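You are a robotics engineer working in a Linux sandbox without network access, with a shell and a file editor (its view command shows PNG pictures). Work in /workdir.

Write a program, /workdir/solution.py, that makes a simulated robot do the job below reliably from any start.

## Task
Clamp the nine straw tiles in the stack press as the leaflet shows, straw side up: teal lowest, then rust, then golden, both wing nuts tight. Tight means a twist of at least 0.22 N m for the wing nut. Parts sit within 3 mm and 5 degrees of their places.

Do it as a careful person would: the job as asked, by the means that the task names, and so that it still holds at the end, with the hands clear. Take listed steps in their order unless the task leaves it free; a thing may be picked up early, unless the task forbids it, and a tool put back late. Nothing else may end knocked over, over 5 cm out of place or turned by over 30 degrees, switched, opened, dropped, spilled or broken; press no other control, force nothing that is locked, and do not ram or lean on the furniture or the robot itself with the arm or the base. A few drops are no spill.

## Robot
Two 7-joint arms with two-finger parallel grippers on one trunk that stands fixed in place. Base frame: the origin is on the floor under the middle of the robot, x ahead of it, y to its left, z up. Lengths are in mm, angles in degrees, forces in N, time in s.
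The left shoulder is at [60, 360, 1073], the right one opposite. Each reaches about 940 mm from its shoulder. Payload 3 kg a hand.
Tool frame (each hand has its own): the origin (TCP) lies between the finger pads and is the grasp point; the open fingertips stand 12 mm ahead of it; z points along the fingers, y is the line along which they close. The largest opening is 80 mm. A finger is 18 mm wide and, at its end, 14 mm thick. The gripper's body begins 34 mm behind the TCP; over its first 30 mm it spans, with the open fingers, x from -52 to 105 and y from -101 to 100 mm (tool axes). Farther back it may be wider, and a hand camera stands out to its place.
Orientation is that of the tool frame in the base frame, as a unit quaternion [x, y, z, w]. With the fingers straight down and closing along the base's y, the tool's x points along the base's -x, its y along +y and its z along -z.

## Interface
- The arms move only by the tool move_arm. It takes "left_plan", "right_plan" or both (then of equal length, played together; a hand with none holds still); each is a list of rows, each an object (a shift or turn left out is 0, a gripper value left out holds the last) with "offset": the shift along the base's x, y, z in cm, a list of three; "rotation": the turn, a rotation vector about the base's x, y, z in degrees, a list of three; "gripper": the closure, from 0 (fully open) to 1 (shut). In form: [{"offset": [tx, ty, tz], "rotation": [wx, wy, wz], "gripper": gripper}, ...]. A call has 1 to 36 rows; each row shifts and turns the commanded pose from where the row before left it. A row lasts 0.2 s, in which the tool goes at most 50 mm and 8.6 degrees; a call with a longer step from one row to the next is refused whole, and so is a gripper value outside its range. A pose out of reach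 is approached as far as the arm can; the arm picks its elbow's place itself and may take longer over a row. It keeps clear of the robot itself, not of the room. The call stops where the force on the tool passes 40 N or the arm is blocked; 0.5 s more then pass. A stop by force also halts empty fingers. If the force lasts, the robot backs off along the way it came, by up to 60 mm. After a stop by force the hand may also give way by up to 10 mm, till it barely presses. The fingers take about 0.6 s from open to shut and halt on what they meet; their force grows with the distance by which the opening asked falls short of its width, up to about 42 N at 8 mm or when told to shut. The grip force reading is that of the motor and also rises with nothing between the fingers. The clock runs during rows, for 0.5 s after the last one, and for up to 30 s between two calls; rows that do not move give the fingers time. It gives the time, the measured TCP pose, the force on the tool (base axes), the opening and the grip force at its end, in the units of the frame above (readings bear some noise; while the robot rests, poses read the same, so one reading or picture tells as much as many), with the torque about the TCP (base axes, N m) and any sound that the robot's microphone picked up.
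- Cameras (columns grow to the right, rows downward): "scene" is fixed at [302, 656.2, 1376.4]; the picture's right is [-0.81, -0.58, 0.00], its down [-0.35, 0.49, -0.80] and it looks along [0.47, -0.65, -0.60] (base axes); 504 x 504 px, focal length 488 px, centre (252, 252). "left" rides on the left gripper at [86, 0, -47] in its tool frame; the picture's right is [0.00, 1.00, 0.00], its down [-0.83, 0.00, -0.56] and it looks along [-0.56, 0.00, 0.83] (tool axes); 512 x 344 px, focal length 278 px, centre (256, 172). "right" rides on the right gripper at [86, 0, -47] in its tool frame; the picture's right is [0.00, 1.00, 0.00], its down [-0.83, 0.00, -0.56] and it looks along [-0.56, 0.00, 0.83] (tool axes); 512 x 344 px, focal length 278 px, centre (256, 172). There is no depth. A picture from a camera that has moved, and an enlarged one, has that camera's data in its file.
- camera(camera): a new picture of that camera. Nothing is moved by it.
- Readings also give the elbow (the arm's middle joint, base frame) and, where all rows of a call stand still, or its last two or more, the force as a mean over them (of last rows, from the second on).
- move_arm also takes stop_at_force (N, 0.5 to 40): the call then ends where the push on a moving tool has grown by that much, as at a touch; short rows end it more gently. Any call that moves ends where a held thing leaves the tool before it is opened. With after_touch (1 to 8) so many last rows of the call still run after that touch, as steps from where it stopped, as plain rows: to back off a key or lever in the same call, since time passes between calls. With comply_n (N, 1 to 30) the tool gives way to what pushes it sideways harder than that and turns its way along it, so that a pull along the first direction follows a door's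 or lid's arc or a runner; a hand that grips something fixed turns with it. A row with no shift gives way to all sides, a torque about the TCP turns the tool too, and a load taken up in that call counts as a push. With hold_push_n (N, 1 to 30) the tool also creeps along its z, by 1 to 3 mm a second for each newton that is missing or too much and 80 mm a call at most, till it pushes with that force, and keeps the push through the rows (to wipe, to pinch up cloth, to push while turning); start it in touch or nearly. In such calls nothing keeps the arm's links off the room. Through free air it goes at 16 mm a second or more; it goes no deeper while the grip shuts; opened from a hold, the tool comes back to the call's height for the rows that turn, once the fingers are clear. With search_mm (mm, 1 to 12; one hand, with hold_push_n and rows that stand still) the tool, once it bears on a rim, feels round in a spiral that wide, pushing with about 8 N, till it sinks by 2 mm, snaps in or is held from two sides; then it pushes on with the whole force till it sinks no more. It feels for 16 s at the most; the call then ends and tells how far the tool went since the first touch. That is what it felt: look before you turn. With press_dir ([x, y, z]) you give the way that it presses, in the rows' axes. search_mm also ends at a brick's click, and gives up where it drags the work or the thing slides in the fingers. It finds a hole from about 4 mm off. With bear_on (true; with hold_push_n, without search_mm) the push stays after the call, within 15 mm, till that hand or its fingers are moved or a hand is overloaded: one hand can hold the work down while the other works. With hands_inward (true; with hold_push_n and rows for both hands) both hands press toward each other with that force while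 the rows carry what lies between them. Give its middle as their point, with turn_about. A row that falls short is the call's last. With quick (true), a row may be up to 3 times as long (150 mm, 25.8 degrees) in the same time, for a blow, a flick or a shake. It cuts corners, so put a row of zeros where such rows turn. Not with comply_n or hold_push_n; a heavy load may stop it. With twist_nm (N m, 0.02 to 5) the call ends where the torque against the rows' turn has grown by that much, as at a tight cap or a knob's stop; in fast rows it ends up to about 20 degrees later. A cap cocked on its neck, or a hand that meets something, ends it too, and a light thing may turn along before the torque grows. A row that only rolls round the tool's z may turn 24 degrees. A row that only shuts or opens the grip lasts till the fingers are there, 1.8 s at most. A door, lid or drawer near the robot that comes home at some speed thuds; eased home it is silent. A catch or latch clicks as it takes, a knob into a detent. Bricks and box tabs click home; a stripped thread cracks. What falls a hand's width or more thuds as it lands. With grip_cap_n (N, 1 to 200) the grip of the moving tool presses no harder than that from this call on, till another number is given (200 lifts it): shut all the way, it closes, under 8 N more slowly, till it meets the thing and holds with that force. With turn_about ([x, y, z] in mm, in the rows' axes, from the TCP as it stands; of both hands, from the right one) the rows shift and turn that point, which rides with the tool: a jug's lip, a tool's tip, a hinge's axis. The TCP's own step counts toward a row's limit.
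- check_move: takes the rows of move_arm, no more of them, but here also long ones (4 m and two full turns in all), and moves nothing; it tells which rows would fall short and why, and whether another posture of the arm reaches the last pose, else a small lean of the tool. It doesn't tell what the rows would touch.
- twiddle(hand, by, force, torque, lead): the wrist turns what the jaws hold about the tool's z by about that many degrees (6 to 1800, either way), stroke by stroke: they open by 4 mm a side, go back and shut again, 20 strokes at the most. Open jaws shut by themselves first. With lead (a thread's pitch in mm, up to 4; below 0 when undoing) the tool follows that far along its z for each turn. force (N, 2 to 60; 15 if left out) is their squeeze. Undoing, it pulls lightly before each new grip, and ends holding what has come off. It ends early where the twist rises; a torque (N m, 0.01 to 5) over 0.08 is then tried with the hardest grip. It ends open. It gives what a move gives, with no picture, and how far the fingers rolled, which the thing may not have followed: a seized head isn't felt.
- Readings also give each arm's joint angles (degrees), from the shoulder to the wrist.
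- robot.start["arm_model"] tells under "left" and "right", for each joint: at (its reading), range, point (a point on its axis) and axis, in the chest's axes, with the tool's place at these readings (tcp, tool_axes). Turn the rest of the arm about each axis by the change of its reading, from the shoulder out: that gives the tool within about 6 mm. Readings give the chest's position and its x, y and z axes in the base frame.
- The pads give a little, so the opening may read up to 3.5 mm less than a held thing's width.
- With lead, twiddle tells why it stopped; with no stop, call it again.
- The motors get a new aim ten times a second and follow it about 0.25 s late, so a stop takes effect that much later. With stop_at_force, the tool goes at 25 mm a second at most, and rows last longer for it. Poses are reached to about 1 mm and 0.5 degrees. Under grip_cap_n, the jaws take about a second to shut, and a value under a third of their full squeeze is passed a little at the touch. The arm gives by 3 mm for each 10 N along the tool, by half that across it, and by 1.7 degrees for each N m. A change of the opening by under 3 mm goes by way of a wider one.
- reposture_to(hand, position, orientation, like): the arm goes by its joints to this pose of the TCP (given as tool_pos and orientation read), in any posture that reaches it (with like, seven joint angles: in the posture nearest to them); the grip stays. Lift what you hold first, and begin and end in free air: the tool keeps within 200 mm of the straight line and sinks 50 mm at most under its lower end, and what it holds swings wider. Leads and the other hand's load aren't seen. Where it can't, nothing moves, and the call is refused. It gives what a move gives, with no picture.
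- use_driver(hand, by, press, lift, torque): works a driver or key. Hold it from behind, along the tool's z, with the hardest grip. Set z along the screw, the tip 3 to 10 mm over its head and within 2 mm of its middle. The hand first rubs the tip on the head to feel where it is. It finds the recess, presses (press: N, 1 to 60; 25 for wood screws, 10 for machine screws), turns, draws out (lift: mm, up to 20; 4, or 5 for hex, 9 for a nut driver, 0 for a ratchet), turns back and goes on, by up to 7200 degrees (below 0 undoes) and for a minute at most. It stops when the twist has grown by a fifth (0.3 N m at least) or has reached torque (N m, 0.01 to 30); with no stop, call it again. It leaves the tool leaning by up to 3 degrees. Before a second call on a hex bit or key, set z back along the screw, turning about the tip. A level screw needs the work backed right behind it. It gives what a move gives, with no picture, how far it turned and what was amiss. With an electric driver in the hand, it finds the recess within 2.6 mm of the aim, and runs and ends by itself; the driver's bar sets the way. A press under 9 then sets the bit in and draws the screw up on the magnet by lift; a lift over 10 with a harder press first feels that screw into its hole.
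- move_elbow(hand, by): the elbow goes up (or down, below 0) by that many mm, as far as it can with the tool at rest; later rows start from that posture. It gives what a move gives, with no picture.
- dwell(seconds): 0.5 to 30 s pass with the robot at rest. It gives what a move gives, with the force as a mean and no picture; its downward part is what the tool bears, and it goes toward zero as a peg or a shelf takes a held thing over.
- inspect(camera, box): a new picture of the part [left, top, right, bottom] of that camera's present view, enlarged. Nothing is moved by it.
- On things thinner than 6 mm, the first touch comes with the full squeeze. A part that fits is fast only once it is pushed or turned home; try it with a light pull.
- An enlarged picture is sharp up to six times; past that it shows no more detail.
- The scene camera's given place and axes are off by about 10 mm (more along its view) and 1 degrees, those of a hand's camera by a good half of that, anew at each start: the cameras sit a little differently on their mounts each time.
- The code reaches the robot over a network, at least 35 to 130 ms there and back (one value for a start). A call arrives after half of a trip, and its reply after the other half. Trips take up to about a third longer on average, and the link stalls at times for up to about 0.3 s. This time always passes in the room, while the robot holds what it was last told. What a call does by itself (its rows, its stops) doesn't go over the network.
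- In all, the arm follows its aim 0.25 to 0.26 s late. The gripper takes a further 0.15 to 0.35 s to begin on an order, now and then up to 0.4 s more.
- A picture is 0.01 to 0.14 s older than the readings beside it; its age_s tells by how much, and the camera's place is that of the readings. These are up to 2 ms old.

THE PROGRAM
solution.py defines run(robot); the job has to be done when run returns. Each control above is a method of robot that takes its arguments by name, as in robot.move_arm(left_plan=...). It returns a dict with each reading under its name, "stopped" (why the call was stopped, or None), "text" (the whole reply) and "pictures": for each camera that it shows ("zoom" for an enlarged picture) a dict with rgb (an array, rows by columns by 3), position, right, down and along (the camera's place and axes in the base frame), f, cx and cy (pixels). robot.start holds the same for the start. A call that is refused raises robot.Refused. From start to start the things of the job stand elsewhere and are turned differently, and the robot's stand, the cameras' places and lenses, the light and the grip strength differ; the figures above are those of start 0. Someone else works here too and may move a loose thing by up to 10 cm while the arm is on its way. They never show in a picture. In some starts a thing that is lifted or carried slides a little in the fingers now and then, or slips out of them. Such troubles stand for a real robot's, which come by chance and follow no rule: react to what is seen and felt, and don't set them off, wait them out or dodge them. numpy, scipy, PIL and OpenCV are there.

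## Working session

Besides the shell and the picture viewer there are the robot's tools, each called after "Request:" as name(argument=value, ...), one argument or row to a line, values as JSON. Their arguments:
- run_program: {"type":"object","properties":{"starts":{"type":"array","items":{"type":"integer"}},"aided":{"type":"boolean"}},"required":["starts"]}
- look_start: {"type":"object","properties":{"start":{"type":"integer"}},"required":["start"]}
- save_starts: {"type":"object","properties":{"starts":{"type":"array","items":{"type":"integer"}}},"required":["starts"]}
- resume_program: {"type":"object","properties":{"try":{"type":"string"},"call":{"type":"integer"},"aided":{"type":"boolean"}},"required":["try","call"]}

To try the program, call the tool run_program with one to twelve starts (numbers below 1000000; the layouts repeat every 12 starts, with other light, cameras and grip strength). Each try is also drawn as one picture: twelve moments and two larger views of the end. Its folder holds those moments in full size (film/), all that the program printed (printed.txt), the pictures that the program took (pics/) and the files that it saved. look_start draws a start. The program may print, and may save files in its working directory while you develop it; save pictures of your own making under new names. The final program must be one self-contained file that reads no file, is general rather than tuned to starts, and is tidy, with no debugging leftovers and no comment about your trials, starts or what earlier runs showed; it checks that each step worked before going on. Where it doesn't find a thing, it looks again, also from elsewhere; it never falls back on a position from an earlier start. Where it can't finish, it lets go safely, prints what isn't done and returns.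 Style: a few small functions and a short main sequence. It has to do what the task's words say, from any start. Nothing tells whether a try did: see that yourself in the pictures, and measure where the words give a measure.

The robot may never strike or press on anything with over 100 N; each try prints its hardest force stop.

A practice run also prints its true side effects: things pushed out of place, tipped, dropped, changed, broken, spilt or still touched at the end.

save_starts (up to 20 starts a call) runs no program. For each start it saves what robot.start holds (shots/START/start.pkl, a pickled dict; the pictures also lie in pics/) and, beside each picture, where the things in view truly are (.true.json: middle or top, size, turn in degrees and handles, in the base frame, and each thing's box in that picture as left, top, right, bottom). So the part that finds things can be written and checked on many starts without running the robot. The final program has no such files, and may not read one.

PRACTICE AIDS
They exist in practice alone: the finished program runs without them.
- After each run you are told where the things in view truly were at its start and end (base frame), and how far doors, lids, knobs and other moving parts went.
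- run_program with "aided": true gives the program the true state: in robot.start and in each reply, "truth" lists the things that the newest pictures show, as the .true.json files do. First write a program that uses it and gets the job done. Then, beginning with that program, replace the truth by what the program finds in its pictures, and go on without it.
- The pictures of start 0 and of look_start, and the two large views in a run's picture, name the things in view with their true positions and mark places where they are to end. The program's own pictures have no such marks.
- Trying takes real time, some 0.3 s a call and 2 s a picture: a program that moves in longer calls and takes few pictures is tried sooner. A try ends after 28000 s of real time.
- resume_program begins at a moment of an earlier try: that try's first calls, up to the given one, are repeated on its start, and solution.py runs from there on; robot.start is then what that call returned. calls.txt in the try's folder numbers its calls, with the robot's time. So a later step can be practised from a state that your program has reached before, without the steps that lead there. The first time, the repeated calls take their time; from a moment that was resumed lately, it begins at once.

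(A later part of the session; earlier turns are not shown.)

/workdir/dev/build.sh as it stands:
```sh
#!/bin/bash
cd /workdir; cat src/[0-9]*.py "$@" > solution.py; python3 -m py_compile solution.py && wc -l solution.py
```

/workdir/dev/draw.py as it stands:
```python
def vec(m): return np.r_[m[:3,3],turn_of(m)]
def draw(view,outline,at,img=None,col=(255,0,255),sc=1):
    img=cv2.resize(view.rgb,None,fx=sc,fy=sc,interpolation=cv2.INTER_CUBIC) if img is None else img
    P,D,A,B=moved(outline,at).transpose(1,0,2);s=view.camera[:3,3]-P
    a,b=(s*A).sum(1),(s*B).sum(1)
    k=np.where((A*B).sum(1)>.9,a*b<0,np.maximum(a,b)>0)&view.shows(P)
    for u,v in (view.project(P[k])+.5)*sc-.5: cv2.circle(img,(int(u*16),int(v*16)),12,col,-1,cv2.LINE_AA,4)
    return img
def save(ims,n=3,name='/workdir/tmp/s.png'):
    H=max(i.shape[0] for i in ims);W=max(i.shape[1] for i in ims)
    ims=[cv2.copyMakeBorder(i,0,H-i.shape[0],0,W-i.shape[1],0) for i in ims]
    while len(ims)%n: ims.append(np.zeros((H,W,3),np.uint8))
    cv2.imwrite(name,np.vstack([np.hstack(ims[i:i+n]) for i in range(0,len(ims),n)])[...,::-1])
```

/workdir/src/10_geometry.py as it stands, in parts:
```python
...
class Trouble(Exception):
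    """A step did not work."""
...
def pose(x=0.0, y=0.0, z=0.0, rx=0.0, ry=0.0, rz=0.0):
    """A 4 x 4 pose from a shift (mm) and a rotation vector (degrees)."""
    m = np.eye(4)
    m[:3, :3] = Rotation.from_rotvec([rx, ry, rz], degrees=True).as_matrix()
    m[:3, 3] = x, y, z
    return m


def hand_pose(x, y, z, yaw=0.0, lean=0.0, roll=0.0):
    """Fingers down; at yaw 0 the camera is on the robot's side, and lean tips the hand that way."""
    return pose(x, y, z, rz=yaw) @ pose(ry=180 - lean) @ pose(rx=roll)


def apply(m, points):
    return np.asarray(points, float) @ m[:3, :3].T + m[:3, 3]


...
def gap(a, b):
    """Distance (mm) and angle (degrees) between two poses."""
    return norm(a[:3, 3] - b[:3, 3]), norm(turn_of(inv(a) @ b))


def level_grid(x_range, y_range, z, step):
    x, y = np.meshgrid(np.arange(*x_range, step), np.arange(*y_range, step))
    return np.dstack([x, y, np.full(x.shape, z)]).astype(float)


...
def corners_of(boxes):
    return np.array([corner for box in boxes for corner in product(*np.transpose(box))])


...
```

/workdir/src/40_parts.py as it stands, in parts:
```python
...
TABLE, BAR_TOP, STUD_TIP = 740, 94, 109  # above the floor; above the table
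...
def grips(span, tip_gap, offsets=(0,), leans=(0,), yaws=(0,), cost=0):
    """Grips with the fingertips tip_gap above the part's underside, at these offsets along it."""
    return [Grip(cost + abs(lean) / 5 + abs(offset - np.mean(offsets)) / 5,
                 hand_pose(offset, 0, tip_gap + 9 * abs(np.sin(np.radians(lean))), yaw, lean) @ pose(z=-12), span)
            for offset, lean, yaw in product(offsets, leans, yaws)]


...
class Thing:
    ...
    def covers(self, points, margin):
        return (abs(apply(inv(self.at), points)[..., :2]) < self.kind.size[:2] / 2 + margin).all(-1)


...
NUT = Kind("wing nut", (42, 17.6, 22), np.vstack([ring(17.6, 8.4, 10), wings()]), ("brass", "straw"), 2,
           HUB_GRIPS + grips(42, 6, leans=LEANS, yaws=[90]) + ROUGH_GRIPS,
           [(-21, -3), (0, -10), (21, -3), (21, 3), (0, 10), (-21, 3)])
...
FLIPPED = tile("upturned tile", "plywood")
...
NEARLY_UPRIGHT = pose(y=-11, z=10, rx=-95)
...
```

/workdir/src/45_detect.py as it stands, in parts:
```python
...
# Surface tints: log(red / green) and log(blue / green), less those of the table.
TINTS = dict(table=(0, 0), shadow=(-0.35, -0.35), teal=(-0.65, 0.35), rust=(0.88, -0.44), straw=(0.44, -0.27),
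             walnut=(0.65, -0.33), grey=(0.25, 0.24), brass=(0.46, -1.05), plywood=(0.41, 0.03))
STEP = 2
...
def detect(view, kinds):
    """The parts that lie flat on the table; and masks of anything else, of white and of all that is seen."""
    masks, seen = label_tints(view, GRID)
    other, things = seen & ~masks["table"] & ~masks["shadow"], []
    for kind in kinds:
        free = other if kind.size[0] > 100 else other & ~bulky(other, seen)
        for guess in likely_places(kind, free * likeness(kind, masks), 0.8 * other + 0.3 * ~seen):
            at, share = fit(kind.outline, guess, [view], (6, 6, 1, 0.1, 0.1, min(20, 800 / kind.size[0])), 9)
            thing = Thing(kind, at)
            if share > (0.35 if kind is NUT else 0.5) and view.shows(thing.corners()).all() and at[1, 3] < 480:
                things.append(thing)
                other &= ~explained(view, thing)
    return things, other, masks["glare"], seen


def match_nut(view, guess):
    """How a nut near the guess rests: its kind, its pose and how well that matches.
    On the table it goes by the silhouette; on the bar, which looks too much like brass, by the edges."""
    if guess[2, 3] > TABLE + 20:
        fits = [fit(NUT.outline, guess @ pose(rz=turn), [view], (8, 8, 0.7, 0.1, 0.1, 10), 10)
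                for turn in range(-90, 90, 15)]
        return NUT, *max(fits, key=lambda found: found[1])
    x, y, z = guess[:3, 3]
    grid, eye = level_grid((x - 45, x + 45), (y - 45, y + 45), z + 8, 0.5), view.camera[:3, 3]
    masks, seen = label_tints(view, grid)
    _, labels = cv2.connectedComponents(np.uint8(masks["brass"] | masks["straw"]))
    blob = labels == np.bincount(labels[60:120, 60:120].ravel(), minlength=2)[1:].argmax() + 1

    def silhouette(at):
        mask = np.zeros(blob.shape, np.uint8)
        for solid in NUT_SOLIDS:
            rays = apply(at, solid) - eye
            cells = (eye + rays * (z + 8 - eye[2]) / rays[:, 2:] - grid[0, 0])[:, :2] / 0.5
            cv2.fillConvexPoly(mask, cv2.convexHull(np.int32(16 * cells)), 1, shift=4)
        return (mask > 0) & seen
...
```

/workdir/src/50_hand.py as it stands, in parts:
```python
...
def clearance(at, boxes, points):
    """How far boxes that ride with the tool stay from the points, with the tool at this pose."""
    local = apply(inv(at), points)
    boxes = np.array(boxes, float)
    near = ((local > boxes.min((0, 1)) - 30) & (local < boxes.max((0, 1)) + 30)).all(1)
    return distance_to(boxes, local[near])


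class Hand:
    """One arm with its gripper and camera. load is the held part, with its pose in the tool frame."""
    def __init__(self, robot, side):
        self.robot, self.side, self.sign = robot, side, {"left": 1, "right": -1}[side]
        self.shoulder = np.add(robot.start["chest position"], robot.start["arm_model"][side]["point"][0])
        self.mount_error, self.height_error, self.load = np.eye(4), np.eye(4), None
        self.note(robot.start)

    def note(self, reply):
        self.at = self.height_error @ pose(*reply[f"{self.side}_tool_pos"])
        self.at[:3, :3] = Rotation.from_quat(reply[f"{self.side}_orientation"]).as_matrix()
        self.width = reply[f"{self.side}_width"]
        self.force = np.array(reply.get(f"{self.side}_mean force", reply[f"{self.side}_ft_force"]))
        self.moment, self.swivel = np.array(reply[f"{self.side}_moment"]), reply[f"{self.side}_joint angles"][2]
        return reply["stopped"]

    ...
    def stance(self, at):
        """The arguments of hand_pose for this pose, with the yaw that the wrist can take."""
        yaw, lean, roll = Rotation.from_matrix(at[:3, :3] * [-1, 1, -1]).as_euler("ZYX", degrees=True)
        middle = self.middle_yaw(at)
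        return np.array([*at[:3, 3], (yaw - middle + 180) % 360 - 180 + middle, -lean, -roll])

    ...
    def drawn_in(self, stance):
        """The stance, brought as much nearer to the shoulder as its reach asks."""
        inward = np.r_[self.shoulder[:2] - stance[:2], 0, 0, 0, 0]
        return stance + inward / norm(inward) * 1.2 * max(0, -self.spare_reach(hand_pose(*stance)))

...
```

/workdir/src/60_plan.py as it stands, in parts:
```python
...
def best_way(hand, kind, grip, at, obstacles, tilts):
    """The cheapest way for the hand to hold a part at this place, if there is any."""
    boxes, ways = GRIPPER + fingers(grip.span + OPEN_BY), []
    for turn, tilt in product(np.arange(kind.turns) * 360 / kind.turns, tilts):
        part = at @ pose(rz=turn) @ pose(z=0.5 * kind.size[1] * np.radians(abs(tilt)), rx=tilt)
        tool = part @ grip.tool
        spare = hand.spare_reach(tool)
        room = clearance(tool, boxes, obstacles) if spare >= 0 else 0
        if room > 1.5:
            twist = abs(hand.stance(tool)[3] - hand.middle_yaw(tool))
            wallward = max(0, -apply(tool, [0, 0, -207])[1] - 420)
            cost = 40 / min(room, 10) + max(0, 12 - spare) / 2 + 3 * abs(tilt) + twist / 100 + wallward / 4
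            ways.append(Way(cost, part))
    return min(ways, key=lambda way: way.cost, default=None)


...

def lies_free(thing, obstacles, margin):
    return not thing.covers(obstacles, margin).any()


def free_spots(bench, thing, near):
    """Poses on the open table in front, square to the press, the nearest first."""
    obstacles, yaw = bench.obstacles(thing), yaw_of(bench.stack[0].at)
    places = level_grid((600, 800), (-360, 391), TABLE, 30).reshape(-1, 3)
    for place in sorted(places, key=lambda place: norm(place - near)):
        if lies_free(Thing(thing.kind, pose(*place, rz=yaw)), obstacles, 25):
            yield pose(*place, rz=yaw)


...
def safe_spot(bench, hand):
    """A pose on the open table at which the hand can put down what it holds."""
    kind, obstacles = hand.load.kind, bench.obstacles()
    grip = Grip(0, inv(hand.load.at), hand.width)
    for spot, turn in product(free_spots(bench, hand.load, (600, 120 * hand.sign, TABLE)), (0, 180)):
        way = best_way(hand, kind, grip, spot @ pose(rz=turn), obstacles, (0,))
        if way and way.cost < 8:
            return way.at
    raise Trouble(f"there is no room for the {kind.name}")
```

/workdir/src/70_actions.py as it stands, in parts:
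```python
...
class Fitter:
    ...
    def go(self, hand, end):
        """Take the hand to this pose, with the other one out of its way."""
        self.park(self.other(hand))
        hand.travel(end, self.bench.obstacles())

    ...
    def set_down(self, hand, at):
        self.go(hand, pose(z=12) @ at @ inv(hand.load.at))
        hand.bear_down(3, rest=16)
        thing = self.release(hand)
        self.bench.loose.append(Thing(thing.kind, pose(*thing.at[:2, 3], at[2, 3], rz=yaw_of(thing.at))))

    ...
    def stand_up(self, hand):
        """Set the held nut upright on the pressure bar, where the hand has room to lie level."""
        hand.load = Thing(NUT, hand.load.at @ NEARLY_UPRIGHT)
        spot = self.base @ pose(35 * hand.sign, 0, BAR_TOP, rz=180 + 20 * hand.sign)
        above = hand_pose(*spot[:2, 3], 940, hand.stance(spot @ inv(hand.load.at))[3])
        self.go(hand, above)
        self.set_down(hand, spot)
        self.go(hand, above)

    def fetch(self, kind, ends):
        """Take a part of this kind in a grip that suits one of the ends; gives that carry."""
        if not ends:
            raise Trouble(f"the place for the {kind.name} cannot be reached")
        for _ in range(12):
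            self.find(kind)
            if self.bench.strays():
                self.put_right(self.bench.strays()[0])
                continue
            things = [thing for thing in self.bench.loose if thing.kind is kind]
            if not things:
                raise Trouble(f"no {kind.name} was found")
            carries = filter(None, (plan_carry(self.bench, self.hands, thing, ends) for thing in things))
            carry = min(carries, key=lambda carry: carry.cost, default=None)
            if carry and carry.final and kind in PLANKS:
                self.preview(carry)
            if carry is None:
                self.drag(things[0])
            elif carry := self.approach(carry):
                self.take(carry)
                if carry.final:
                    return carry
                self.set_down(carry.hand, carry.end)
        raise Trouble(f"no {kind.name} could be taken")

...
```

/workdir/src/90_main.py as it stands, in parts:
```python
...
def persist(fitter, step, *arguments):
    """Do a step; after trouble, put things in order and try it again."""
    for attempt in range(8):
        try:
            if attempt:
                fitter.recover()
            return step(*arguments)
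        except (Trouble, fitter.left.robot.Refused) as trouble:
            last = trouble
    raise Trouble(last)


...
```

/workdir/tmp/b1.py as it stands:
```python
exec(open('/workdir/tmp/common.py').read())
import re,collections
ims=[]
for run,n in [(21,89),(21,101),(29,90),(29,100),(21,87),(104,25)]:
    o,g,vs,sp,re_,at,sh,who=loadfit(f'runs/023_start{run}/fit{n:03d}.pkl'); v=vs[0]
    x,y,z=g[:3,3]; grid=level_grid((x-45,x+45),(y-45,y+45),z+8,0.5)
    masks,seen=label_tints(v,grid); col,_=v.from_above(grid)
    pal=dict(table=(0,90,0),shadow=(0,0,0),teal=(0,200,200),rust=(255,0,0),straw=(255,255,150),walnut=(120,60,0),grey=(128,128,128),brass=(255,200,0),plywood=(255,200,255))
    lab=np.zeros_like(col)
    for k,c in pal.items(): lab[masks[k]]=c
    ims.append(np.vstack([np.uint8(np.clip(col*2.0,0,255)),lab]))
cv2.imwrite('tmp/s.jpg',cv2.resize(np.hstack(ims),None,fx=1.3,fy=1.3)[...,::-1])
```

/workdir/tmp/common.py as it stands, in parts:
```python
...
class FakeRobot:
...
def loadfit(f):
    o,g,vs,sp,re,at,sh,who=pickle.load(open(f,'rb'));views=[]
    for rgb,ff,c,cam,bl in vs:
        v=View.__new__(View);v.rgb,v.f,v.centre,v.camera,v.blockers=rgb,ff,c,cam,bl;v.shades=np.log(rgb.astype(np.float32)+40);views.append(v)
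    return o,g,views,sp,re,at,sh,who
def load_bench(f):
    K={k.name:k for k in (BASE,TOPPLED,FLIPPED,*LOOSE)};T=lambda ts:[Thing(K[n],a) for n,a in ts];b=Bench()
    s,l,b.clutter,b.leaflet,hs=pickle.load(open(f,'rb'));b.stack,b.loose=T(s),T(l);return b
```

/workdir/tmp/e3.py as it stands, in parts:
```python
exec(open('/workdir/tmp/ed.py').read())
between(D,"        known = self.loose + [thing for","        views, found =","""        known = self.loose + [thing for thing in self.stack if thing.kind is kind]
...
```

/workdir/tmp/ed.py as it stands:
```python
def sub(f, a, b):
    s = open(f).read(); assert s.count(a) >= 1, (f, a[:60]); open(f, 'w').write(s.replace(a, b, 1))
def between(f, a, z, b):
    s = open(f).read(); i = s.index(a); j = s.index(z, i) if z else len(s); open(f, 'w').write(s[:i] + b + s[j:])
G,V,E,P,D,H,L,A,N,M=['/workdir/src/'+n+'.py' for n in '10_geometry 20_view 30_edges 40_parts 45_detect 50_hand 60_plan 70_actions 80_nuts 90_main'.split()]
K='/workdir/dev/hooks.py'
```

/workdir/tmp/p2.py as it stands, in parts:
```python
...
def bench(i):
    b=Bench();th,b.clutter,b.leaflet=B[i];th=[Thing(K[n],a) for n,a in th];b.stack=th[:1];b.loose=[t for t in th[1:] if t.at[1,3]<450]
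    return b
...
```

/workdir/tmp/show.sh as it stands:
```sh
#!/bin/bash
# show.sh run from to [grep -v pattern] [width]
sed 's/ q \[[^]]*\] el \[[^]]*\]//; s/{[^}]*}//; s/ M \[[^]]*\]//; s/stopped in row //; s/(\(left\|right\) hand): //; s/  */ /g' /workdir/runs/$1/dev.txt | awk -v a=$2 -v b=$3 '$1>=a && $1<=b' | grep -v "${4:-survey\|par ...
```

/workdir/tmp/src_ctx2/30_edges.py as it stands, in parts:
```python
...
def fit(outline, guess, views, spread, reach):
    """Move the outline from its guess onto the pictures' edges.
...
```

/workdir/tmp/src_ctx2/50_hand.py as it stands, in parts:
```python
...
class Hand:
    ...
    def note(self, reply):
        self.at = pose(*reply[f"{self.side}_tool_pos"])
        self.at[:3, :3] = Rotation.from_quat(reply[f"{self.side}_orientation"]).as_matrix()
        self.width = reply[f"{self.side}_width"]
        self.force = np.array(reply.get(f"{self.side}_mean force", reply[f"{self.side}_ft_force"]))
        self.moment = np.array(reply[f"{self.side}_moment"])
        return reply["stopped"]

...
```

View /workdir/runs/023_start31/film.png

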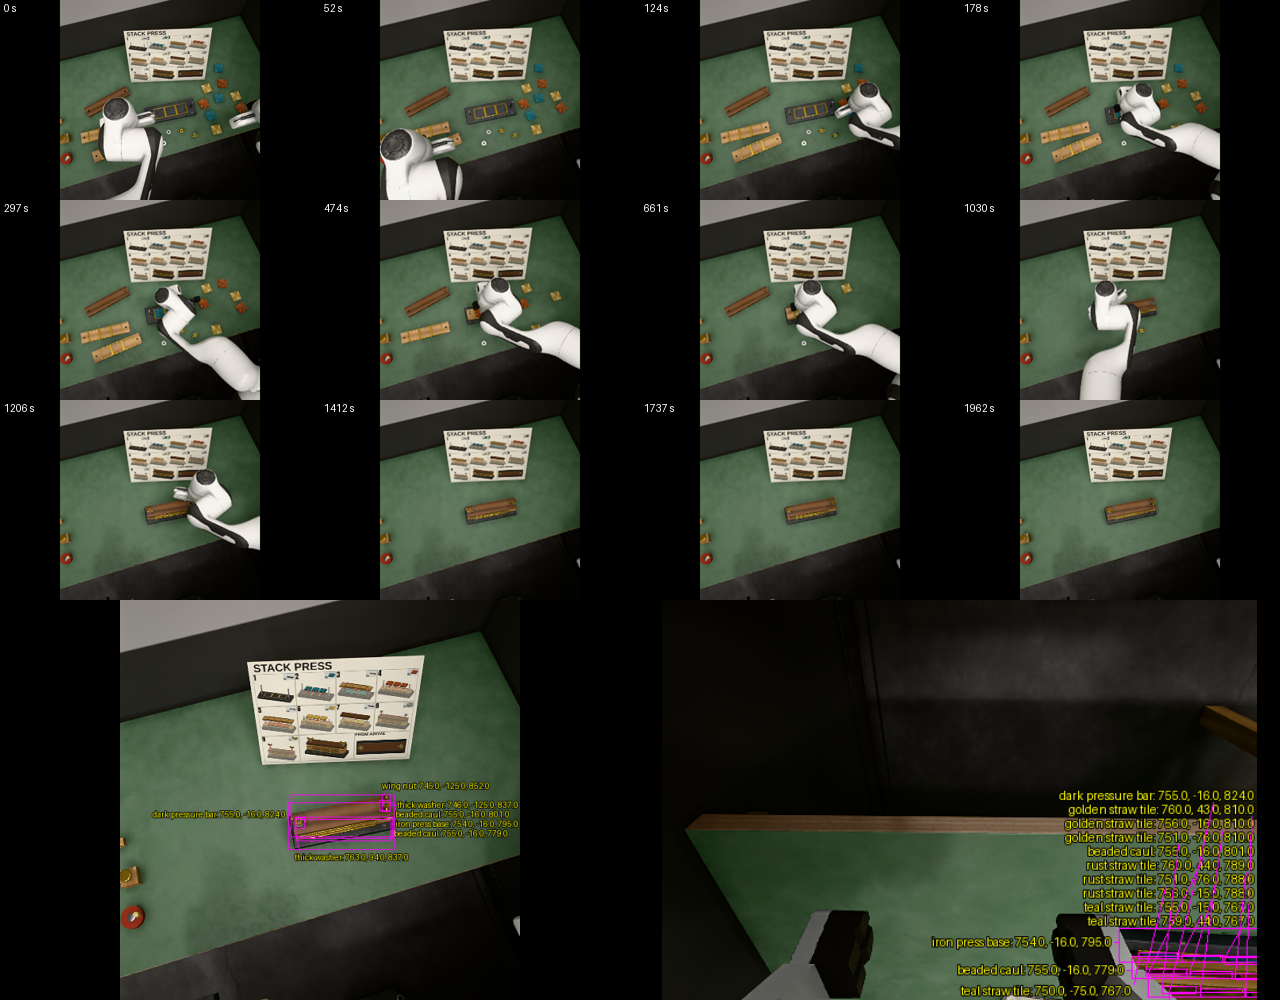

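```bash
cd /workdir; rm -rf tmp/old; cp -r src tmp/old; cat > tmp/e1.py <<'EOF'
exec(open('/workdir/tmp/ed.py').read())
sub(D,'''TINTS = dict(table=(0, 0), shadow=(-0.35, -0.35), teal=(-0.65, 0.35), rust=(0.88, -0.44), straw=(0.44, -0.27),
             walnut=(0.65, -0.33), grey=(0.25, 0.24), brass=(0.46, -1.05), plywood=(0.41, 0.03))''',
'''TINTS = dict(table=(0, 0), shadow=(-0.35, -0.35), gloom=(-0.05, -0.8), teal=(-0.65, 0.35), rust=(0.88, -0.44),
             straw=(0.44, -0.27), walnut=(0.65, -0.33), grey=(0.25, 0.24), brass=(0.46, -1.05), plywood=(0.41, 0.03))''')
sub(D,'''seen & ~masks["table"] & ~masks["shadow"], []''','''seen & ~(masks["table"] | masks["shadow"] | masks["gloom"]), []''')
sub(D,'''    _, labels = cv2.connectedComponents(np.uint8(masks["brass"] | masks["straw"]))
''','''    _, labels = cv2.connectedComponents(cv2.medianBlur(np.uint8(masks["brass"] | masks["straw"]), 5))
''')
sub(H,'''self.at = self.height_error @ pose(*reply''','''self.at = pose(*reply''')
sub(H,'''self.mount_error, self.height_error, self.load = np.eye(4), np.eye(4), None''','''self.mount_error, self.height_error, self.load = np.eye(4), np.eye(4), None''')
sub(L,'''        room = clearance(tool, boxes, obstacles) if spare >= 0 else 0
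''','''        feasible = spare >= 0 and apply(tool, corners_of(boxes))[:, 2].min() > TABLE
        room = clearance(tool, boxes, obstacles) if feasible else 0
''')
EOF
python3 tmp/e1.py; cat tmp/a8.py | head -40
```

```text
import os,sys,glob,pickle,json
def env(d):
    g={}
    for f in sorted(glob.glob(d+'/[0-9]*.py')): exec(compile(open(f).read(),f,'exec'),g)
    return g
O,Nw=env('/workdir/tmp/old'),env('/workdir/src');np=O['np'];cv2=O['cv2'];pose=O['pose']
MOUNT=np.eye(4);MOUNT[:3,:3]=O['Rotation'].from_matrix(np.array([[0,1,0],[-.83,0,-.56],[-.56,0,.83]]).T).as_matrix();MOUNT[:3,3]=86,0,-47
def surveys(d,g,limit=3):
    fs=sorted(glob.glob(d+'/state_*.pkl'))
    if not fs: return
    hs=pickle.load(open(fs[0],'rb'))[4];n=0
    for f in sorted(glob.glob(d+'/pics/*_[lr]*.json'))[2:]:
        p=json.load(open(f))
        if p['position'][2]<1110: continue
        p['rgb']=cv2.imread(f[:-4]+'png')[...,::-1].copy();e,_,he=hs['right' in f]
        v=g['View'](p,[]);tool=v.stated@np.linalg.inv(MOUNT);v.blockers=[(tool,b+[[-2],[2]]) for b in g['fingers'](82)];v.camera=he@v.stated@e
        yield f,v
        n+=1
        if n>=limit: return
if __name__=='__main__':
  tot=0
  for d in sorted(glob.glob('/workdir/runs/021_start1?')+glob.glob('/workdir/runs/021_start10?')+glob.glob('/workdir/runs/019_*'))[int(sys.argv[1])::2]:
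    for (f,v),(_,w) in zip(surveys(d,O,2),surveys(d,Nw,2)):
        r=[]
        for g,x in ((O,v),(Nw,w)):
            r.append({(t.kind.name,*np.round(t.at[:2,3]/1).tolist()) for t in g['detect'](x,[g['BASE'],*g['LOOSE']])[0]})
        far=lambda a,B:not any(a[0]==b[0] and abs(a[1]-b[1])+abs(a[2]-b[2])<6 for b in B)
        tot+=len(r[0]);lost=[a for a in r[0] if far(a,r[1])];new=[a for a in r[1] if far(a,r[0])]
        if lost or new: print(f[14:],'lost',lost,'new',new)
  print(tot)
```

```bash
cd /workdir; cat > tmp/e1.py <<'EOF'
exec(open('/workdir/tmp/ed.py').read())
sub(L,'''def lies_free(thing, obstacles, margin):
    return not thing.covers(obstacles, margin).any()


def free_spots(bench, thing, near):''','''def free_spots(bench, thing, near, margin=25):''')
sub(L,'''    places = level_grid((600, 800), (-360, 391), TABLE, 30).reshape(-1, 3)
''','''    places = level_grid((600, 860), (-360, 391), TABLE, margin + 5).reshape(-1, 3)
''')
sub(L,'''        if lies_free(Thing(thing.kind, pose(*place, rz=yaw)), obstacles, 25):
''','''        if not Thing(thing.kind, pose(*place, rz=yaw)).covers(obstacles, margin).any():
''')
between(L,'''    for spot, turn in product(free_spots(bench, hand.load''','''    raise Trouble(f"there is no room''','''    for margin, limit in ((25, 8), (15, 12), (8, 40)):
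        for spot, turn in product(free_spots(bench, hand.load, (600, 120 * hand.sign, TABLE), margin), (0, 180)):
            way = best_way(hand, kind, grip, spot @ pose(rz=turn), obstacles, (0,))
            if way and way.cost < limit:
                return way.at
''')
between(A,'''        hand.load = Thing(NUT, hand.load.at @ NEARLY_UPRIGHT)''','''    def fetch(''','''        spot = self.base @ pose(35 * hand.sign, 0, BAR_TOP, rz=180 + 20 * hand.sign)
        tipped = spot @ inv(NEARLY_UPRIGHT)
        above = hand_pose(*hand.drawn_in(np.r_[spot[:2, 3], 940, hand.stance(tipped @ inv(hand.load.at))[3], 0, 0]))
        self.go(hand, above)
        self.set_down(hand, tipped)
        self.bench.loose[-1] = Thing(NUT, spot)
        self.go(hand, above)

''')
sub(M,'for attempt in range(8):','for attempt in range(12):')
EOF
python3 tmp/e1.py; cat > tmp/b3.py <<'EOF'
exec(open('/workdir/tmp/common.py').read())
for s in (20,21,22,23,25,26,27,29,31):
    b=load_bench(f'runs/023_start{s}/state_22_0.pkl'); out=[]
    for side in ('left','right'):
        h=Hand(FakeRobot(s%12),side); h.load=Thing(FLIPPED,inv(FLIPPED.grips[0].tool)); h.width=47
        t=time.time()
        try: out.append(safe_spot(b,h)[:2,3])
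        except Trouble: out.append(None)
        out.append(round(time.time()-t,1))
    print(s,out)
EOF
python3 tmp/b3.py; (python3 tmp/a8.py 0 > tmp/o0.txt &  python3 tmp/a8.py 1 > tmp/o1.txt; wait; cat tmp/o0.txt tmp/o1.txt)
```

```text
20 [array([600., 120.]), 0.2, array([690.,  30.]), 0.2]
21 [array([600., 120.]), 0.7, array([ 600., -270.]), 0.2]
22 [array([600., -40.]), 0.7, array([ 690., -270.]), 0.3]
23 [array([600., 120.]), 0.2, array([ 600., -150.]), 0.2]
25 [array([660.,  60.]), 0.3, array([660.,  60.]), 0.4]
26 [array([600.,  80.]), 0.7, array([ 690., -360.]), 0.3]
27 [array([ 600., -120.]), 0.2, array([ 600., -120.]), 0.3]
29 [array([690.,  60.]), 0.2, array([690.,  60.]), 0.2]
31 [array([600., 120.]), 0.8, array([ 600., -300.]), 0.3]
135
153
```

```bash
cd /workdir; sed -i 's/level_grid((600, 860), (-360, 391)/level_grid((600, 800), (-360, 391)/' src/60_plan.py; python3 tmp/b3.py | cut -c1-80; cat > tmp/b4.py <<'EOF'
exec(open('/workdir/tmp/common.py').read())
import re
n=0;low=[]
for d in sorted(glob.glob('runs/023_*'))[int(sys.argv[1])::2]:
    for l in open(d+'/dev.txt'):
        m=re.search(r'match (\d+) ',l)
        if not m: continue
        o,g,vs,sp,re_,at,sh,who=loadfit(f'{d}/fit{int(m.group(1)):03d}.pkl')
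        k,a,s=match_nut(vs[0],g); n+=1
        s2=fit(NUT.outline,a,vs,(5,5,.7,.1,.1,200/42),7)[1] if k is NUT else s
        low.append(round(s,2))
        if abs(s-sh)>0.05 or s2<0.7: print(d[9:],m.group(1),k.name,'%.2f -> %.2f, %.2f'%(sh,s,s2),np.round(gap(a,at)))
print(n,sorted(low)[:6])
EOF
(python3 tmp/b4.py 0 > tmp/o0.txt &  python3 tmp/b4.py 1 > tmp/o1.txt; wait; cat tmp/o0.txt tmp/o1.txt)
```

```text
20 [array([600., 120.]), 0.2, array([690.,  30.]), 0.2]
21 [array([600., 120.]), 0.6, array([ 600., -270.]), 0.2]
22 [array([600., -40.]), 0.5, array([ 690., -270.]), 0.2]
23 [array([600., 120.]), 0.2, array([ 600., -150.]), 0.2]
25 [array([660.,  60.]), 0.2, array([660.,  60.]), 0.2]
26 [array([600.,  80.]), 0.5, array([ 690., -360.]), 0.2]
27 [array([ 600., -120.]), 0.2, array([ 600., -120.]), 0.2]
29 [array([690.,  60.]), 0.2, array([690.,  60.]), 0.2]
31 [array([600., 120.]), 0.6, array([ 600., -300.]), 0.2]
start104 39 toppled wing nut 0.74 -> 0.44, 0.44 [ 7. 76.]
start21 89 wing nut 0.44 -> 0.93, 0.72 [11. 20.]
start21 91 wing nut 0.45 -> 0.93, 0.77 [10. 20.]
start21 93 wing nut 0.43 -> 0.91, 0.75 [10. 24.]
start21 95 wing nut 0.48 -> 0.91, 0.72 [ 8. 20.]
start21 97 wing nut 0.49 -> 0.92, 0.76 [ 8. 20.]
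start21 99 wing nut 0.46 -> 0.92, 0.73 [ 9. 24.]
start21 101 wing nut 0.63 -> 0.93, 0.78 [ 4. 12.]
start29 85 wing nut 0.89 -> 0.90, 0.70 [0. 0.]
start29 90 wing nut 0.42 -> 0.92, 0.76 [10. 16.]
start29 92 wing nut 0.42 -> 0.89, 0.75 [ 9. 20.]
start29 94 wing nut 0.46 -> 0.92, 0.73 [ 9. 16.]
start29 96 wing nut 0.38 -> 0.92, 0.75 [13. 20.]
start29 98 wing nut 0.43 -> 0.92, 0.78 [12. 28.]
start29 100 wing nut 0.79 -> 0.92, 0.75 [1. 4.]
36 [np.float64(0.44), np.float64(0.76), np.float64(0.77), np.float64(0.82), np.float64(0.83), np.float64(0.84)]
start27 94 wing nut 0.89 -> 0.83, 0.82 [1. 4.]
start27 99 wing nut 0.87 -> 0.94, 0.91 [1. 0.]
start31 89 wing nut 0.54 -> 0.89, 0.83 [ 5. 12.]
14 [np.float64(0.79), np.float64(0.79), np.float64(0.83), np.float64(0.84), np.float64(0.86), np.float64(0.86)]
```

```bash
cd /workdir; sed -i 's/for run,n in \[.*\]:/for run,n in [(104,39),(104,40),(104,25),(21,89),(104,33),(104,26)]:/; s/pal=dict(/pal=dict(gloom=(0,0,90),/' tmp/b1.py; python3 tmp/b1.py
```

```text
(no output)
```

View /workdir/tmp/s.jpg

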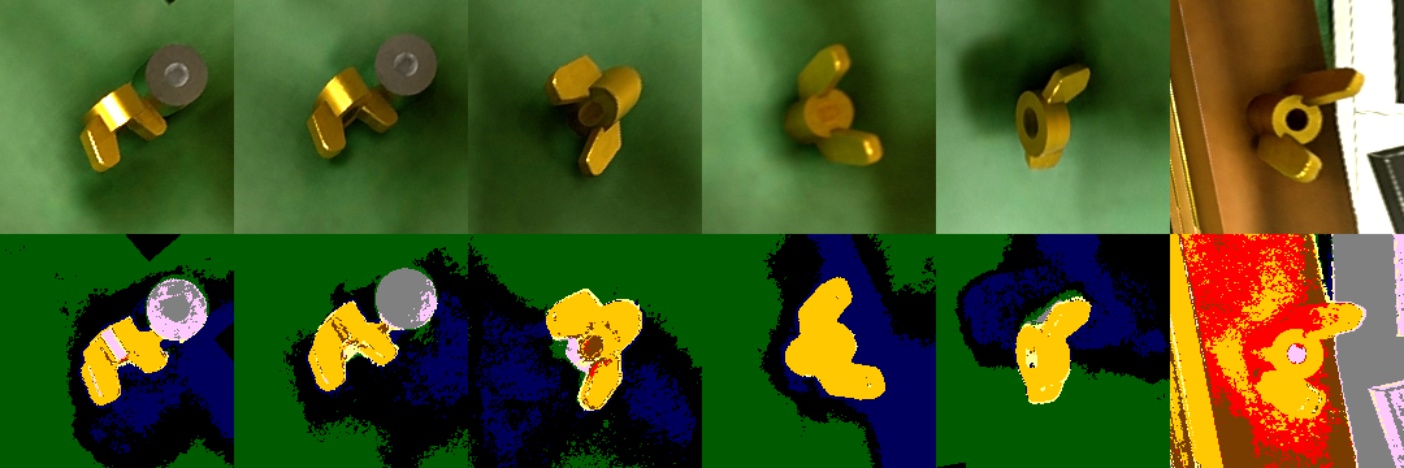

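```bash
cd /workdir; cat > tmp/e1.py <<'EOF'
exec(open('/workdir/tmp/ed.py').read())
sub(D,'''    _, labels = cv2.connectedComponents(cv2.medianBlur(np.uint8(masks["brass"] | masks["straw"]), 5))
''','''    brass = cv2.morphologyEx(np.uint8(masks["brass"] | masks["straw"]), cv2.MORPH_CLOSE, np.ones((7, 7)))
    _, labels = cv2.connectedComponents(brass)
''')
EOF
python3 tmp/e1.py; (python3 tmp/b4.py 0 > tmp/o0.txt &  python3 tmp/b4.py 1 > tmp/o1.txt; wait; cat tmp/o0.txt tmp/o1.txt | grep -v "start2[19] .* wing nut 0.4")
```

```text
start104 25 toppled wing nut 0.76 -> 0.87, 0.87 [1. 0.]
start104 39 toppled wing nut 0.74 -> 0.83, 0.83 [1. 0.]
start104 40 toppled wing nut 0.81 -> 0.87, 0.87 [0. 0.]
start21 101 wing nut 0.63 -> 0.92, 0.78 [ 4. 12.]
start29 96 wing nut 0.38 -> 0.88, 0.74 [12. 16.]
start29 100 wing nut 0.79 -> 0.84, 0.75 [0. 4.]
36 [np.float64(0.59), np.float64(0.65), np.float64(0.76), np.float64(0.82), np.float64(0.83), np.float64(0.84)]
start27 99 wing nut 0.87 -> 0.94, 0.91 [1. 0.]
start31 89 wing nut 0.54 -> 0.84, 0.83 [ 4. 12.]
14 [np.float64(0.81), np.float64(0.84), np.float64(0.85), np.float64(0.86), np.float64(0.87), np.float64(0.88)]
```

```bash
cd /workdir; grep -v "^ *[0-9.]* [lr] " runs/023_start27/dev.txt | awk '$1>=850 && $1<1010' | cut -c1-150;  tmp/show.sh 023_start27 880 900 xxx 250;  grep -v "^ *[0-9.]* [lr] " runs/023_start21/dev.txt | awk '$1>=185 && $1<330' | cut -c1-150; grep -v "^ *[0-9.]* [lr] " runs/023_start25/dev.txt | awk '$1>=250 && $1<400' | cut -c1-150
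```

```text
 859.7 SLOW 18 feel_in.bear_down
 859.7 short washer -1.2 True
 863.2   fit 76 measure_stack. change [-0.67, 0.23, -0.14, -0.01, -0.0, 0.03] share 0.70 at [777.8 -40.7 739.4  -0.   -0.   80. ]
 863.2   fit 77 check_placed. change [-0.33, -0.0, 0.01, 0.07, 0.09, -0.2] share 0.91 at [796.8  67.3 833.4  -0.    0.1  79.8]
 863.2 STEP 94 -110
 877.6   fit 78 approach. change [-0.99, 0.0, -0.21, -0.0, -0.0, 0.0] share 0.95 at [628.7  67.5 739.7  -0.   -0.    0.8]
 877.6 carry washer right 8 [628.7  67.5 753.2  90.8  -0.    0. ] [ 758.7 -149.   846.9   50.    -0.    -0. ]
 892.4   fit 79 check_load. change [0.15, -0.07, -2.89, -0.05, 0.06, 0.0] share 1.00 at [ 758.6 -148.8  876.3   -0.2    0.    49.9]
 892.4   fit 80 check_load. change [0.84, -0.08, -3.39, -0.04, -0.2, 0.0] share 1.00 at [ 759.1 -148.3  875.8   -0.1   -0.2   49.9]
 892.4   fit 81 measure_stack. change [2.52, 0.02, -0.66, -0.01, -0.0, -0.21] share 0.68 at [778.2 -38.2 738.7  -0.   -0.   79.8]
 904.1 short washer 3.2 False
 906.2   fit 82 check_load. change [-0.01, -0.05, -2.9, -0.04, 0.1, -0.0] share 1.00 at [ 760.  -145.2  874.8   -0.3    0.2   49.8]
 906.2   fit 83 check_load. change [0.59, -0.05, -3.33, -0.04, -0.14, 0.0] share 1.00 at [ 760.4 -144.7  874.4   -0.2   -0.    49.8]
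 906.2   fit 84 measure_stack. change [0.14, 0.04, 0.18, -0.01, -0.0, -0.0] share 0.67 at [778.2 -38.1 738.9  -0.   -0.   79.8]
 916.8 short washer 3.2 False
 918.9   fit 85 check_load. change [0.06, 0.12, -3.03, -0.04, 0.23, 0.0] share 1.00 at [ 757.2 -146.9  873.4   -0.    -0.    49.5]
 918.9   fit 86 check_load. change [0.62, 0.11, -3.43, -0.04, 0.0, 0.0] share 1.00 at [ 757.5 -146.5  873.     0.1   -0.3   49.5]
 918.9   fit 87 measure_stack. change [0.18, 0.19, 0.1, -0.0, -0.0, -0.01] share 0.71 at [778.  -37.9 739.   -0.   -0.   79.8]
 929.7 short washer 2.9 False
 929.7 TROUBLE the washer does not go down
 953.5 STEP 94 -110
 965.4   fit 88 approach. change [-0.47, 0.47, -0.24, -0.0, 0.0, -0.17] share 0.93 at [ 601.7 -119.2  739.7   -0.    -0.     0.3]
 965.4 carry washer right 8 [ 601.7 -119.2  753.2   60.3   -0.     0. ] [ 758.5 -146.1  846.5   49.8    0.     0. ]
 980.3   fit 89 check_load. change [0.83, 0.06, -0.32, -0.0, 0.01, -0.0] share 1.00 at [ 759.7 -145.7  878.    -0.1    0.1   49.9]
 980.3   fit 90 check_load. change [1.21, 0.06, -0.56, -0.0, -0.14, 0.0] share 1.00 at [ 760.  -145.4  877.7   -0.1   -0.    49.9]
 980.3   fit 91 measure_stack. change [-0.12, -0.15, 0.3, -0.0, 0.0, 0.01] share 0.71 at [778.2 -38.  739.3  -0.   -0.   79.8]
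 994.6 short washer -0.2 True
 998.1   fit 92 measure_stack. change [-0.21, -0.16, -0.21, -0.0, -0.0, 0.04] share 0.72 at [778.3 -38.3 739.1  -0.   -0.   79.8]
 998.1   fit 93 check_placed. change [-0.8, 0.31, 0.03, -0.16, -0.2, 0.02] share 0.93 at [ 758.4 -147.3  833.1    0.    -0.3   79.9]
 880.2 r take.settle 3 [629.2 67.8 764.9 90.8 0.1 -0.1] w 34.0 F [-0.3 -0.1 0.2] 
 881.8 r take.move 5 [627.8 66.7 753.5 90.8 0.1 0.1] w 34.0 F [ 0. -0.1 -0.3] 
 883.0 r take.settle 3 [629.4 67.8 752.1 90.8 0.1 -0.1] w 34.0 F [ 0.1 -0.1 -0. ] 
 884.1 r take.settle 3 [629. 67.2 754.1 90.8 0.1 0.1] w 34.0 F [-0.1 0.1 -0.1] 
 885.7 r take.set_width 4 [629.1 66.9 753.9 90.8 -0.2 0.1] w 22.7 F [0.2 0.1 0.3] 
 887.5 r take.rise 6 [629.6 68.3 800.4 90.6 -0.2 0.1] w 22.7 F [ 0. -0. -0.2] 
 891.2 r aim.go 15 [ 759.4 -153.2 892.4 50.4 -0. 0.1] w 22.7 F [ 0.2 -0.3 -0.1] 
 892.4 r aim.go 3 [ 758.1 -149.3 893.4 49.9 -0. 0.1] w 22.7 F [-0.1 0.2 -0.2] 
 892.4 fit 79 check_load. change [0.15, -0.07, -2.89, -0.05, 0.06, 0.0] share 1.00 at [ 758.6 -148.8 876.3 -0.2 0. 49.9]
 892.4 fit 80 check_load. change [0.84, -0.08, -3.39, -0.04, -0.2, 0.0] share 1.00 at [ 759.1 -148.3 875.8 -0.1 -0.2 49.9]
 892.4 fit 81 measure_stack. change [2.52, 0.02, -0.66, -0.01, -0.0, -0.21] share 0.68 at [778.2 -38.2 738.7 -0. -0. 79.8]
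 894.3 r aim.settle 4 [ 757.4 -145.5 866. 49.9 0.1 0. ] w 22.7 F [ 0.3 -0.1 0.2] 
 895.5 r aim.settle 3 [ 758.6 -147.5 865. 49.9 -0. 0.1] w 22.7 F [ 0.3 -0. -0.3] 
 896.6 r aim.settle 3 [ 758. -146.5 866. 49.9 -0. 0.1] w 22.7 F [ 0.2 -0.1 -0.3] 
 195.6 SOUND -0.0006], [0.0001, 0.0006, 1.0]] heard: thud stopped in row 11 (right hand): the held thing left the
 195.6 TROUBLE the right hand did not get where it should (stopped in row 11 (right hand): the held thing left the tool; the commanded pose is now the
 206.3 STEP 22 60
 223.0   fit 10 approach. change [-3.19, -4.64, -0.0, 0.0, 0.0, -1.47] share 0.26 at [ 895.3 -306.1  739.9    0.    -0.    26.6]
 223.0 TROUBLE the teal tile is not where it was
 233.1 STEP 22 60
 245.7   fit 11 approach. change [0.88, 0.35, 0.13, -0.0, -0.02, -0.79] share 0.86 at [ 762.4 -311.6  740.    -0.    -0.    -3.2]
 245.7 carry teal tile right 15 [ 748.3 -310.8  757.9   -3.2   20.     0. ] [781.5  27.7 780.7  82.8  20.   -0. ]
 260.7   fit 12 check_load. change [2.31, 0.43, -0.19, 0.06, 0.35, -0.14] share 0.98 at [783.7  42.3 806.7  -0.4   0.1  83.1]
 260.7   fit 13 check_load. change [2.71, 0.41, -0.3, 0.08, 0.22, -0.11] share 0.99 at [783.7  42.7 806.6  -0.3  -0.   83.1]
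 260.7   fit 14 measure_stack. change [0.39, 0.25, -0.49, -0.0, 0.0, -0.12] share 0.87 at [775.6 -17.4 740.3  -0.    0.   82.7]
 272.8 WALL True
 276.4 WALL True
 276.4 short teal tile -0.1 True
 279.9   fit 15 measure_stack. change [0.63, -0.3, 0.08, 0.0, 0.01, -0.19] share 0.84 at [776.  -16.8 740.4  -0.    0.   82.5]
 279.9   fit 16 check_placed. change [0.72, -0.63, -0.27, 0.06, -0.44, 0.54] share 0.98 at [784.5  43.3 762.1   0.4  -0.3  83.1]
 279.9 STEP 22 -60
 297.9   fit 17 approach. change [1.95, 0.49, -0.37, -0.0, 0.02, 0.32] share 0.94 at [ 916.8 -351.8  739.5   -0.     0.    26.4]
 297.9 relay teal tile right 131 [ 899.7 -360.3  757.4   26.4   20.     0. ] [ 627.5 -198.9  757.9   82.5   20.    -0. ]
 325.2   fit 18 approach. change [0.11, 0.81, -0.64, 0.0, 0.01, 0.34] share 0.98 at [ 628.4 -181.   739.4   -0.     0.    83.1]
 325.2 carry teal tile right 13 [ 627.4 -188.9  756.2   83.1  -10.    -0. ] [767.1 -84.1 779.3  82.5 -10.   -0. ]
 260.7 TROUBLE the right hand did not get where it should (stopped in row 7 (right hand): the held thing left the tool; the commanded pose is now the 
 275.5 STEP 22 -60
 292.7   fit 16 approach. change [-0.05, 0.75, -0.67, -0.0, 0.0, 0.24] share 0.99 at [ 902.1 -415.3  739.2    0.     0.     3. ]
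 292.7 carry teal tile right 38 [ 892.  -415.8  757.4  183.   -25.     0. ] [776.7 -53.5 782.4  94.  -24.9   6.6]
 310.5   fit 17 check_load. change [-0.54, 0.08, -0.06, 0.02, -0.86, -0.21] share 0.81 at [780.7 -62.8 807.4  -3.4  -5.5  96.3]
 310.5   fit 18 check_load. change [-0.54, 0.08, -0.07, 0.03, -0.89, -0.22] share 0.79 at [780.7 -62.8 807.4  -3.4  -5.5  96.3]
 310.5   fit 19 measure_stack. change [0.75, -0.74, 0.02, 0.0, -0.0, -0.04] share 0.90 at [773.3  -2.9 739.8   0.   -0.   96.8]
 324.8 WALL True
 327.2 WALL True
 327.2 short teal tile 0.0 True
 331.7   fit 20 measure_stack. change [0.26, 0.25, -0.01, -0.0, -0.0, 0.03] share 0.91 at [773.   -2.6 739.8  -0.   -0.   96.8]
 331.7   fit 21 check_placed. change [0.3, 0.55, -0.21, 0.11, 0.31, 0.1] share 0.99 at [779.5 -62.  761.6  -0.2   0.3  96.9]
 331.7 STEP 32 0
 345.3   fit 22 measure_stack. change [-0.18, -0.05, 0.21, 0.0, -0.0, 0.05] share 0.90 at [773.1  -2.8 740.    0.   -0.   96.9]
 352.5   fit 23 approach. change [-0.28, 3.07, -0.08, -0.0, 0.01, 0.59] share 0.16 at [743.6 290.2 740.2  -0.   -0.   97.9]
 352.5 TROUBLE the caul is not where it was
 361.7 STEP 32 0
 371.4   fit 24 measure_stack. change [0.32, 0.1, 0.13, -0.0, -0.0, 0.0] share 0.90 at [772.9  -2.5 740.1   0.   -0.   96.9]
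 380.4   fit 25 approach. change [0.37, -0.65, 0.08, 0.0, -0.04, -0.07] share 0.96 at [650.9 262.6 740.5   0.   -0.   93.8]
 380.4 carry caul left 10 [647.  322.4 754.5 -86.2  -0.   -0. ] [765.9  56.8 786.  -83.1  -0.   -0. ]
 394.3   fit 26 check_load. change [-0.01, -0.13, 0.93, 0.03, -0.55, 0.08] share 1.00 at [773.6  -1.6 865.7  -0.2  -0.7 -82.9]
```

```bash
cd /workdir; cat > tmp/e1.py <<'EOF'
exec(open('/workdir/tmp/ed.py').read())
sub(D,'''    brass = cv2.morphologyEx(np.uint8(masks["brass"] | masks["straw"]), cv2.MORPH_CLOSE, np.ones((7, 7)))
    _, labels = cv2.connectedComponents(brass)
''','''    brass = cv2.medianBlur(np.uint8(masks["brass"] | masks["straw"]), 3)
    _, labels = cv2.connectedComponents(cv2.morphologyEx(brass, cv2.MORPH_CLOSE, np.ones((9, 9))))
''')
EOF
python3 tmp/e1.py; (python3 tmp/b4.py 0 > tmp/o0.txt &  python3 tmp/b4.py 1 > tmp/o1.txt; wait; cat tmp/o0.txt tmp/o1.txt | sed 's/np.float64//g')
```

```text
start104 25 toppled wing nut 0.76 -> 0.84, 0.84 [1. 0.]
start104 39 toppled wing nut 0.74 -> 0.85, 0.85 [1. 4.]
start104 40 toppled wing nut 0.81 -> 0.86, 0.86 [0. 0.]
start21 89 wing nut 0.44 -> 0.92, 0.72 [10. 20.]
start21 91 wing nut 0.45 -> 0.92, 0.75 [10. 24.]
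start21 93 wing nut 0.43 -> 0.91, 0.73 [10. 28.]
start21 95 wing nut 0.48 -> 0.91, 0.72 [ 8. 20.]
start21 97 wing nut 0.49 -> 0.92, 0.76 [ 8. 20.]
start21 99 wing nut 0.46 -> 0.91, 0.73 [ 9. 24.]
start21 101 wing nut 0.63 -> 0.91, 0.78 [ 4. 12.]
start29 90 wing nut 0.42 -> 0.90, 0.76 [10. 16.]
start29 92 wing nut 0.42 -> 0.87, 0.75 [ 9. 20.]
start29 94 wing nut 0.46 -> 0.88, 0.73 [ 9. 16.]
start29 96 wing nut 0.38 -> 0.91, 0.74 [12. 16.]
start29 98 wing nut 0.43 -> 0.90, 0.78 [11. 28.]
start29 100 wing nut 0.79 -> 0.88, 0.75 [0. 0.]
36 [(0.76), (0.82), (0.84), (0.84), (0.85), (0.86)]
start27 99 wing nut 0.87 -> 0.94, 0.91 [1. 0.]
start31 89 wing nut 0.54 -> 0.87, 0.83 [ 5. 12.]
14 [(0.81), (0.84), (0.86), (0.86), (0.87), (0.87)]
```

```bash
cd /workdir; dev/build.sh dev/hooks.py dev/x.py
```

```text
1489 solution.py
```

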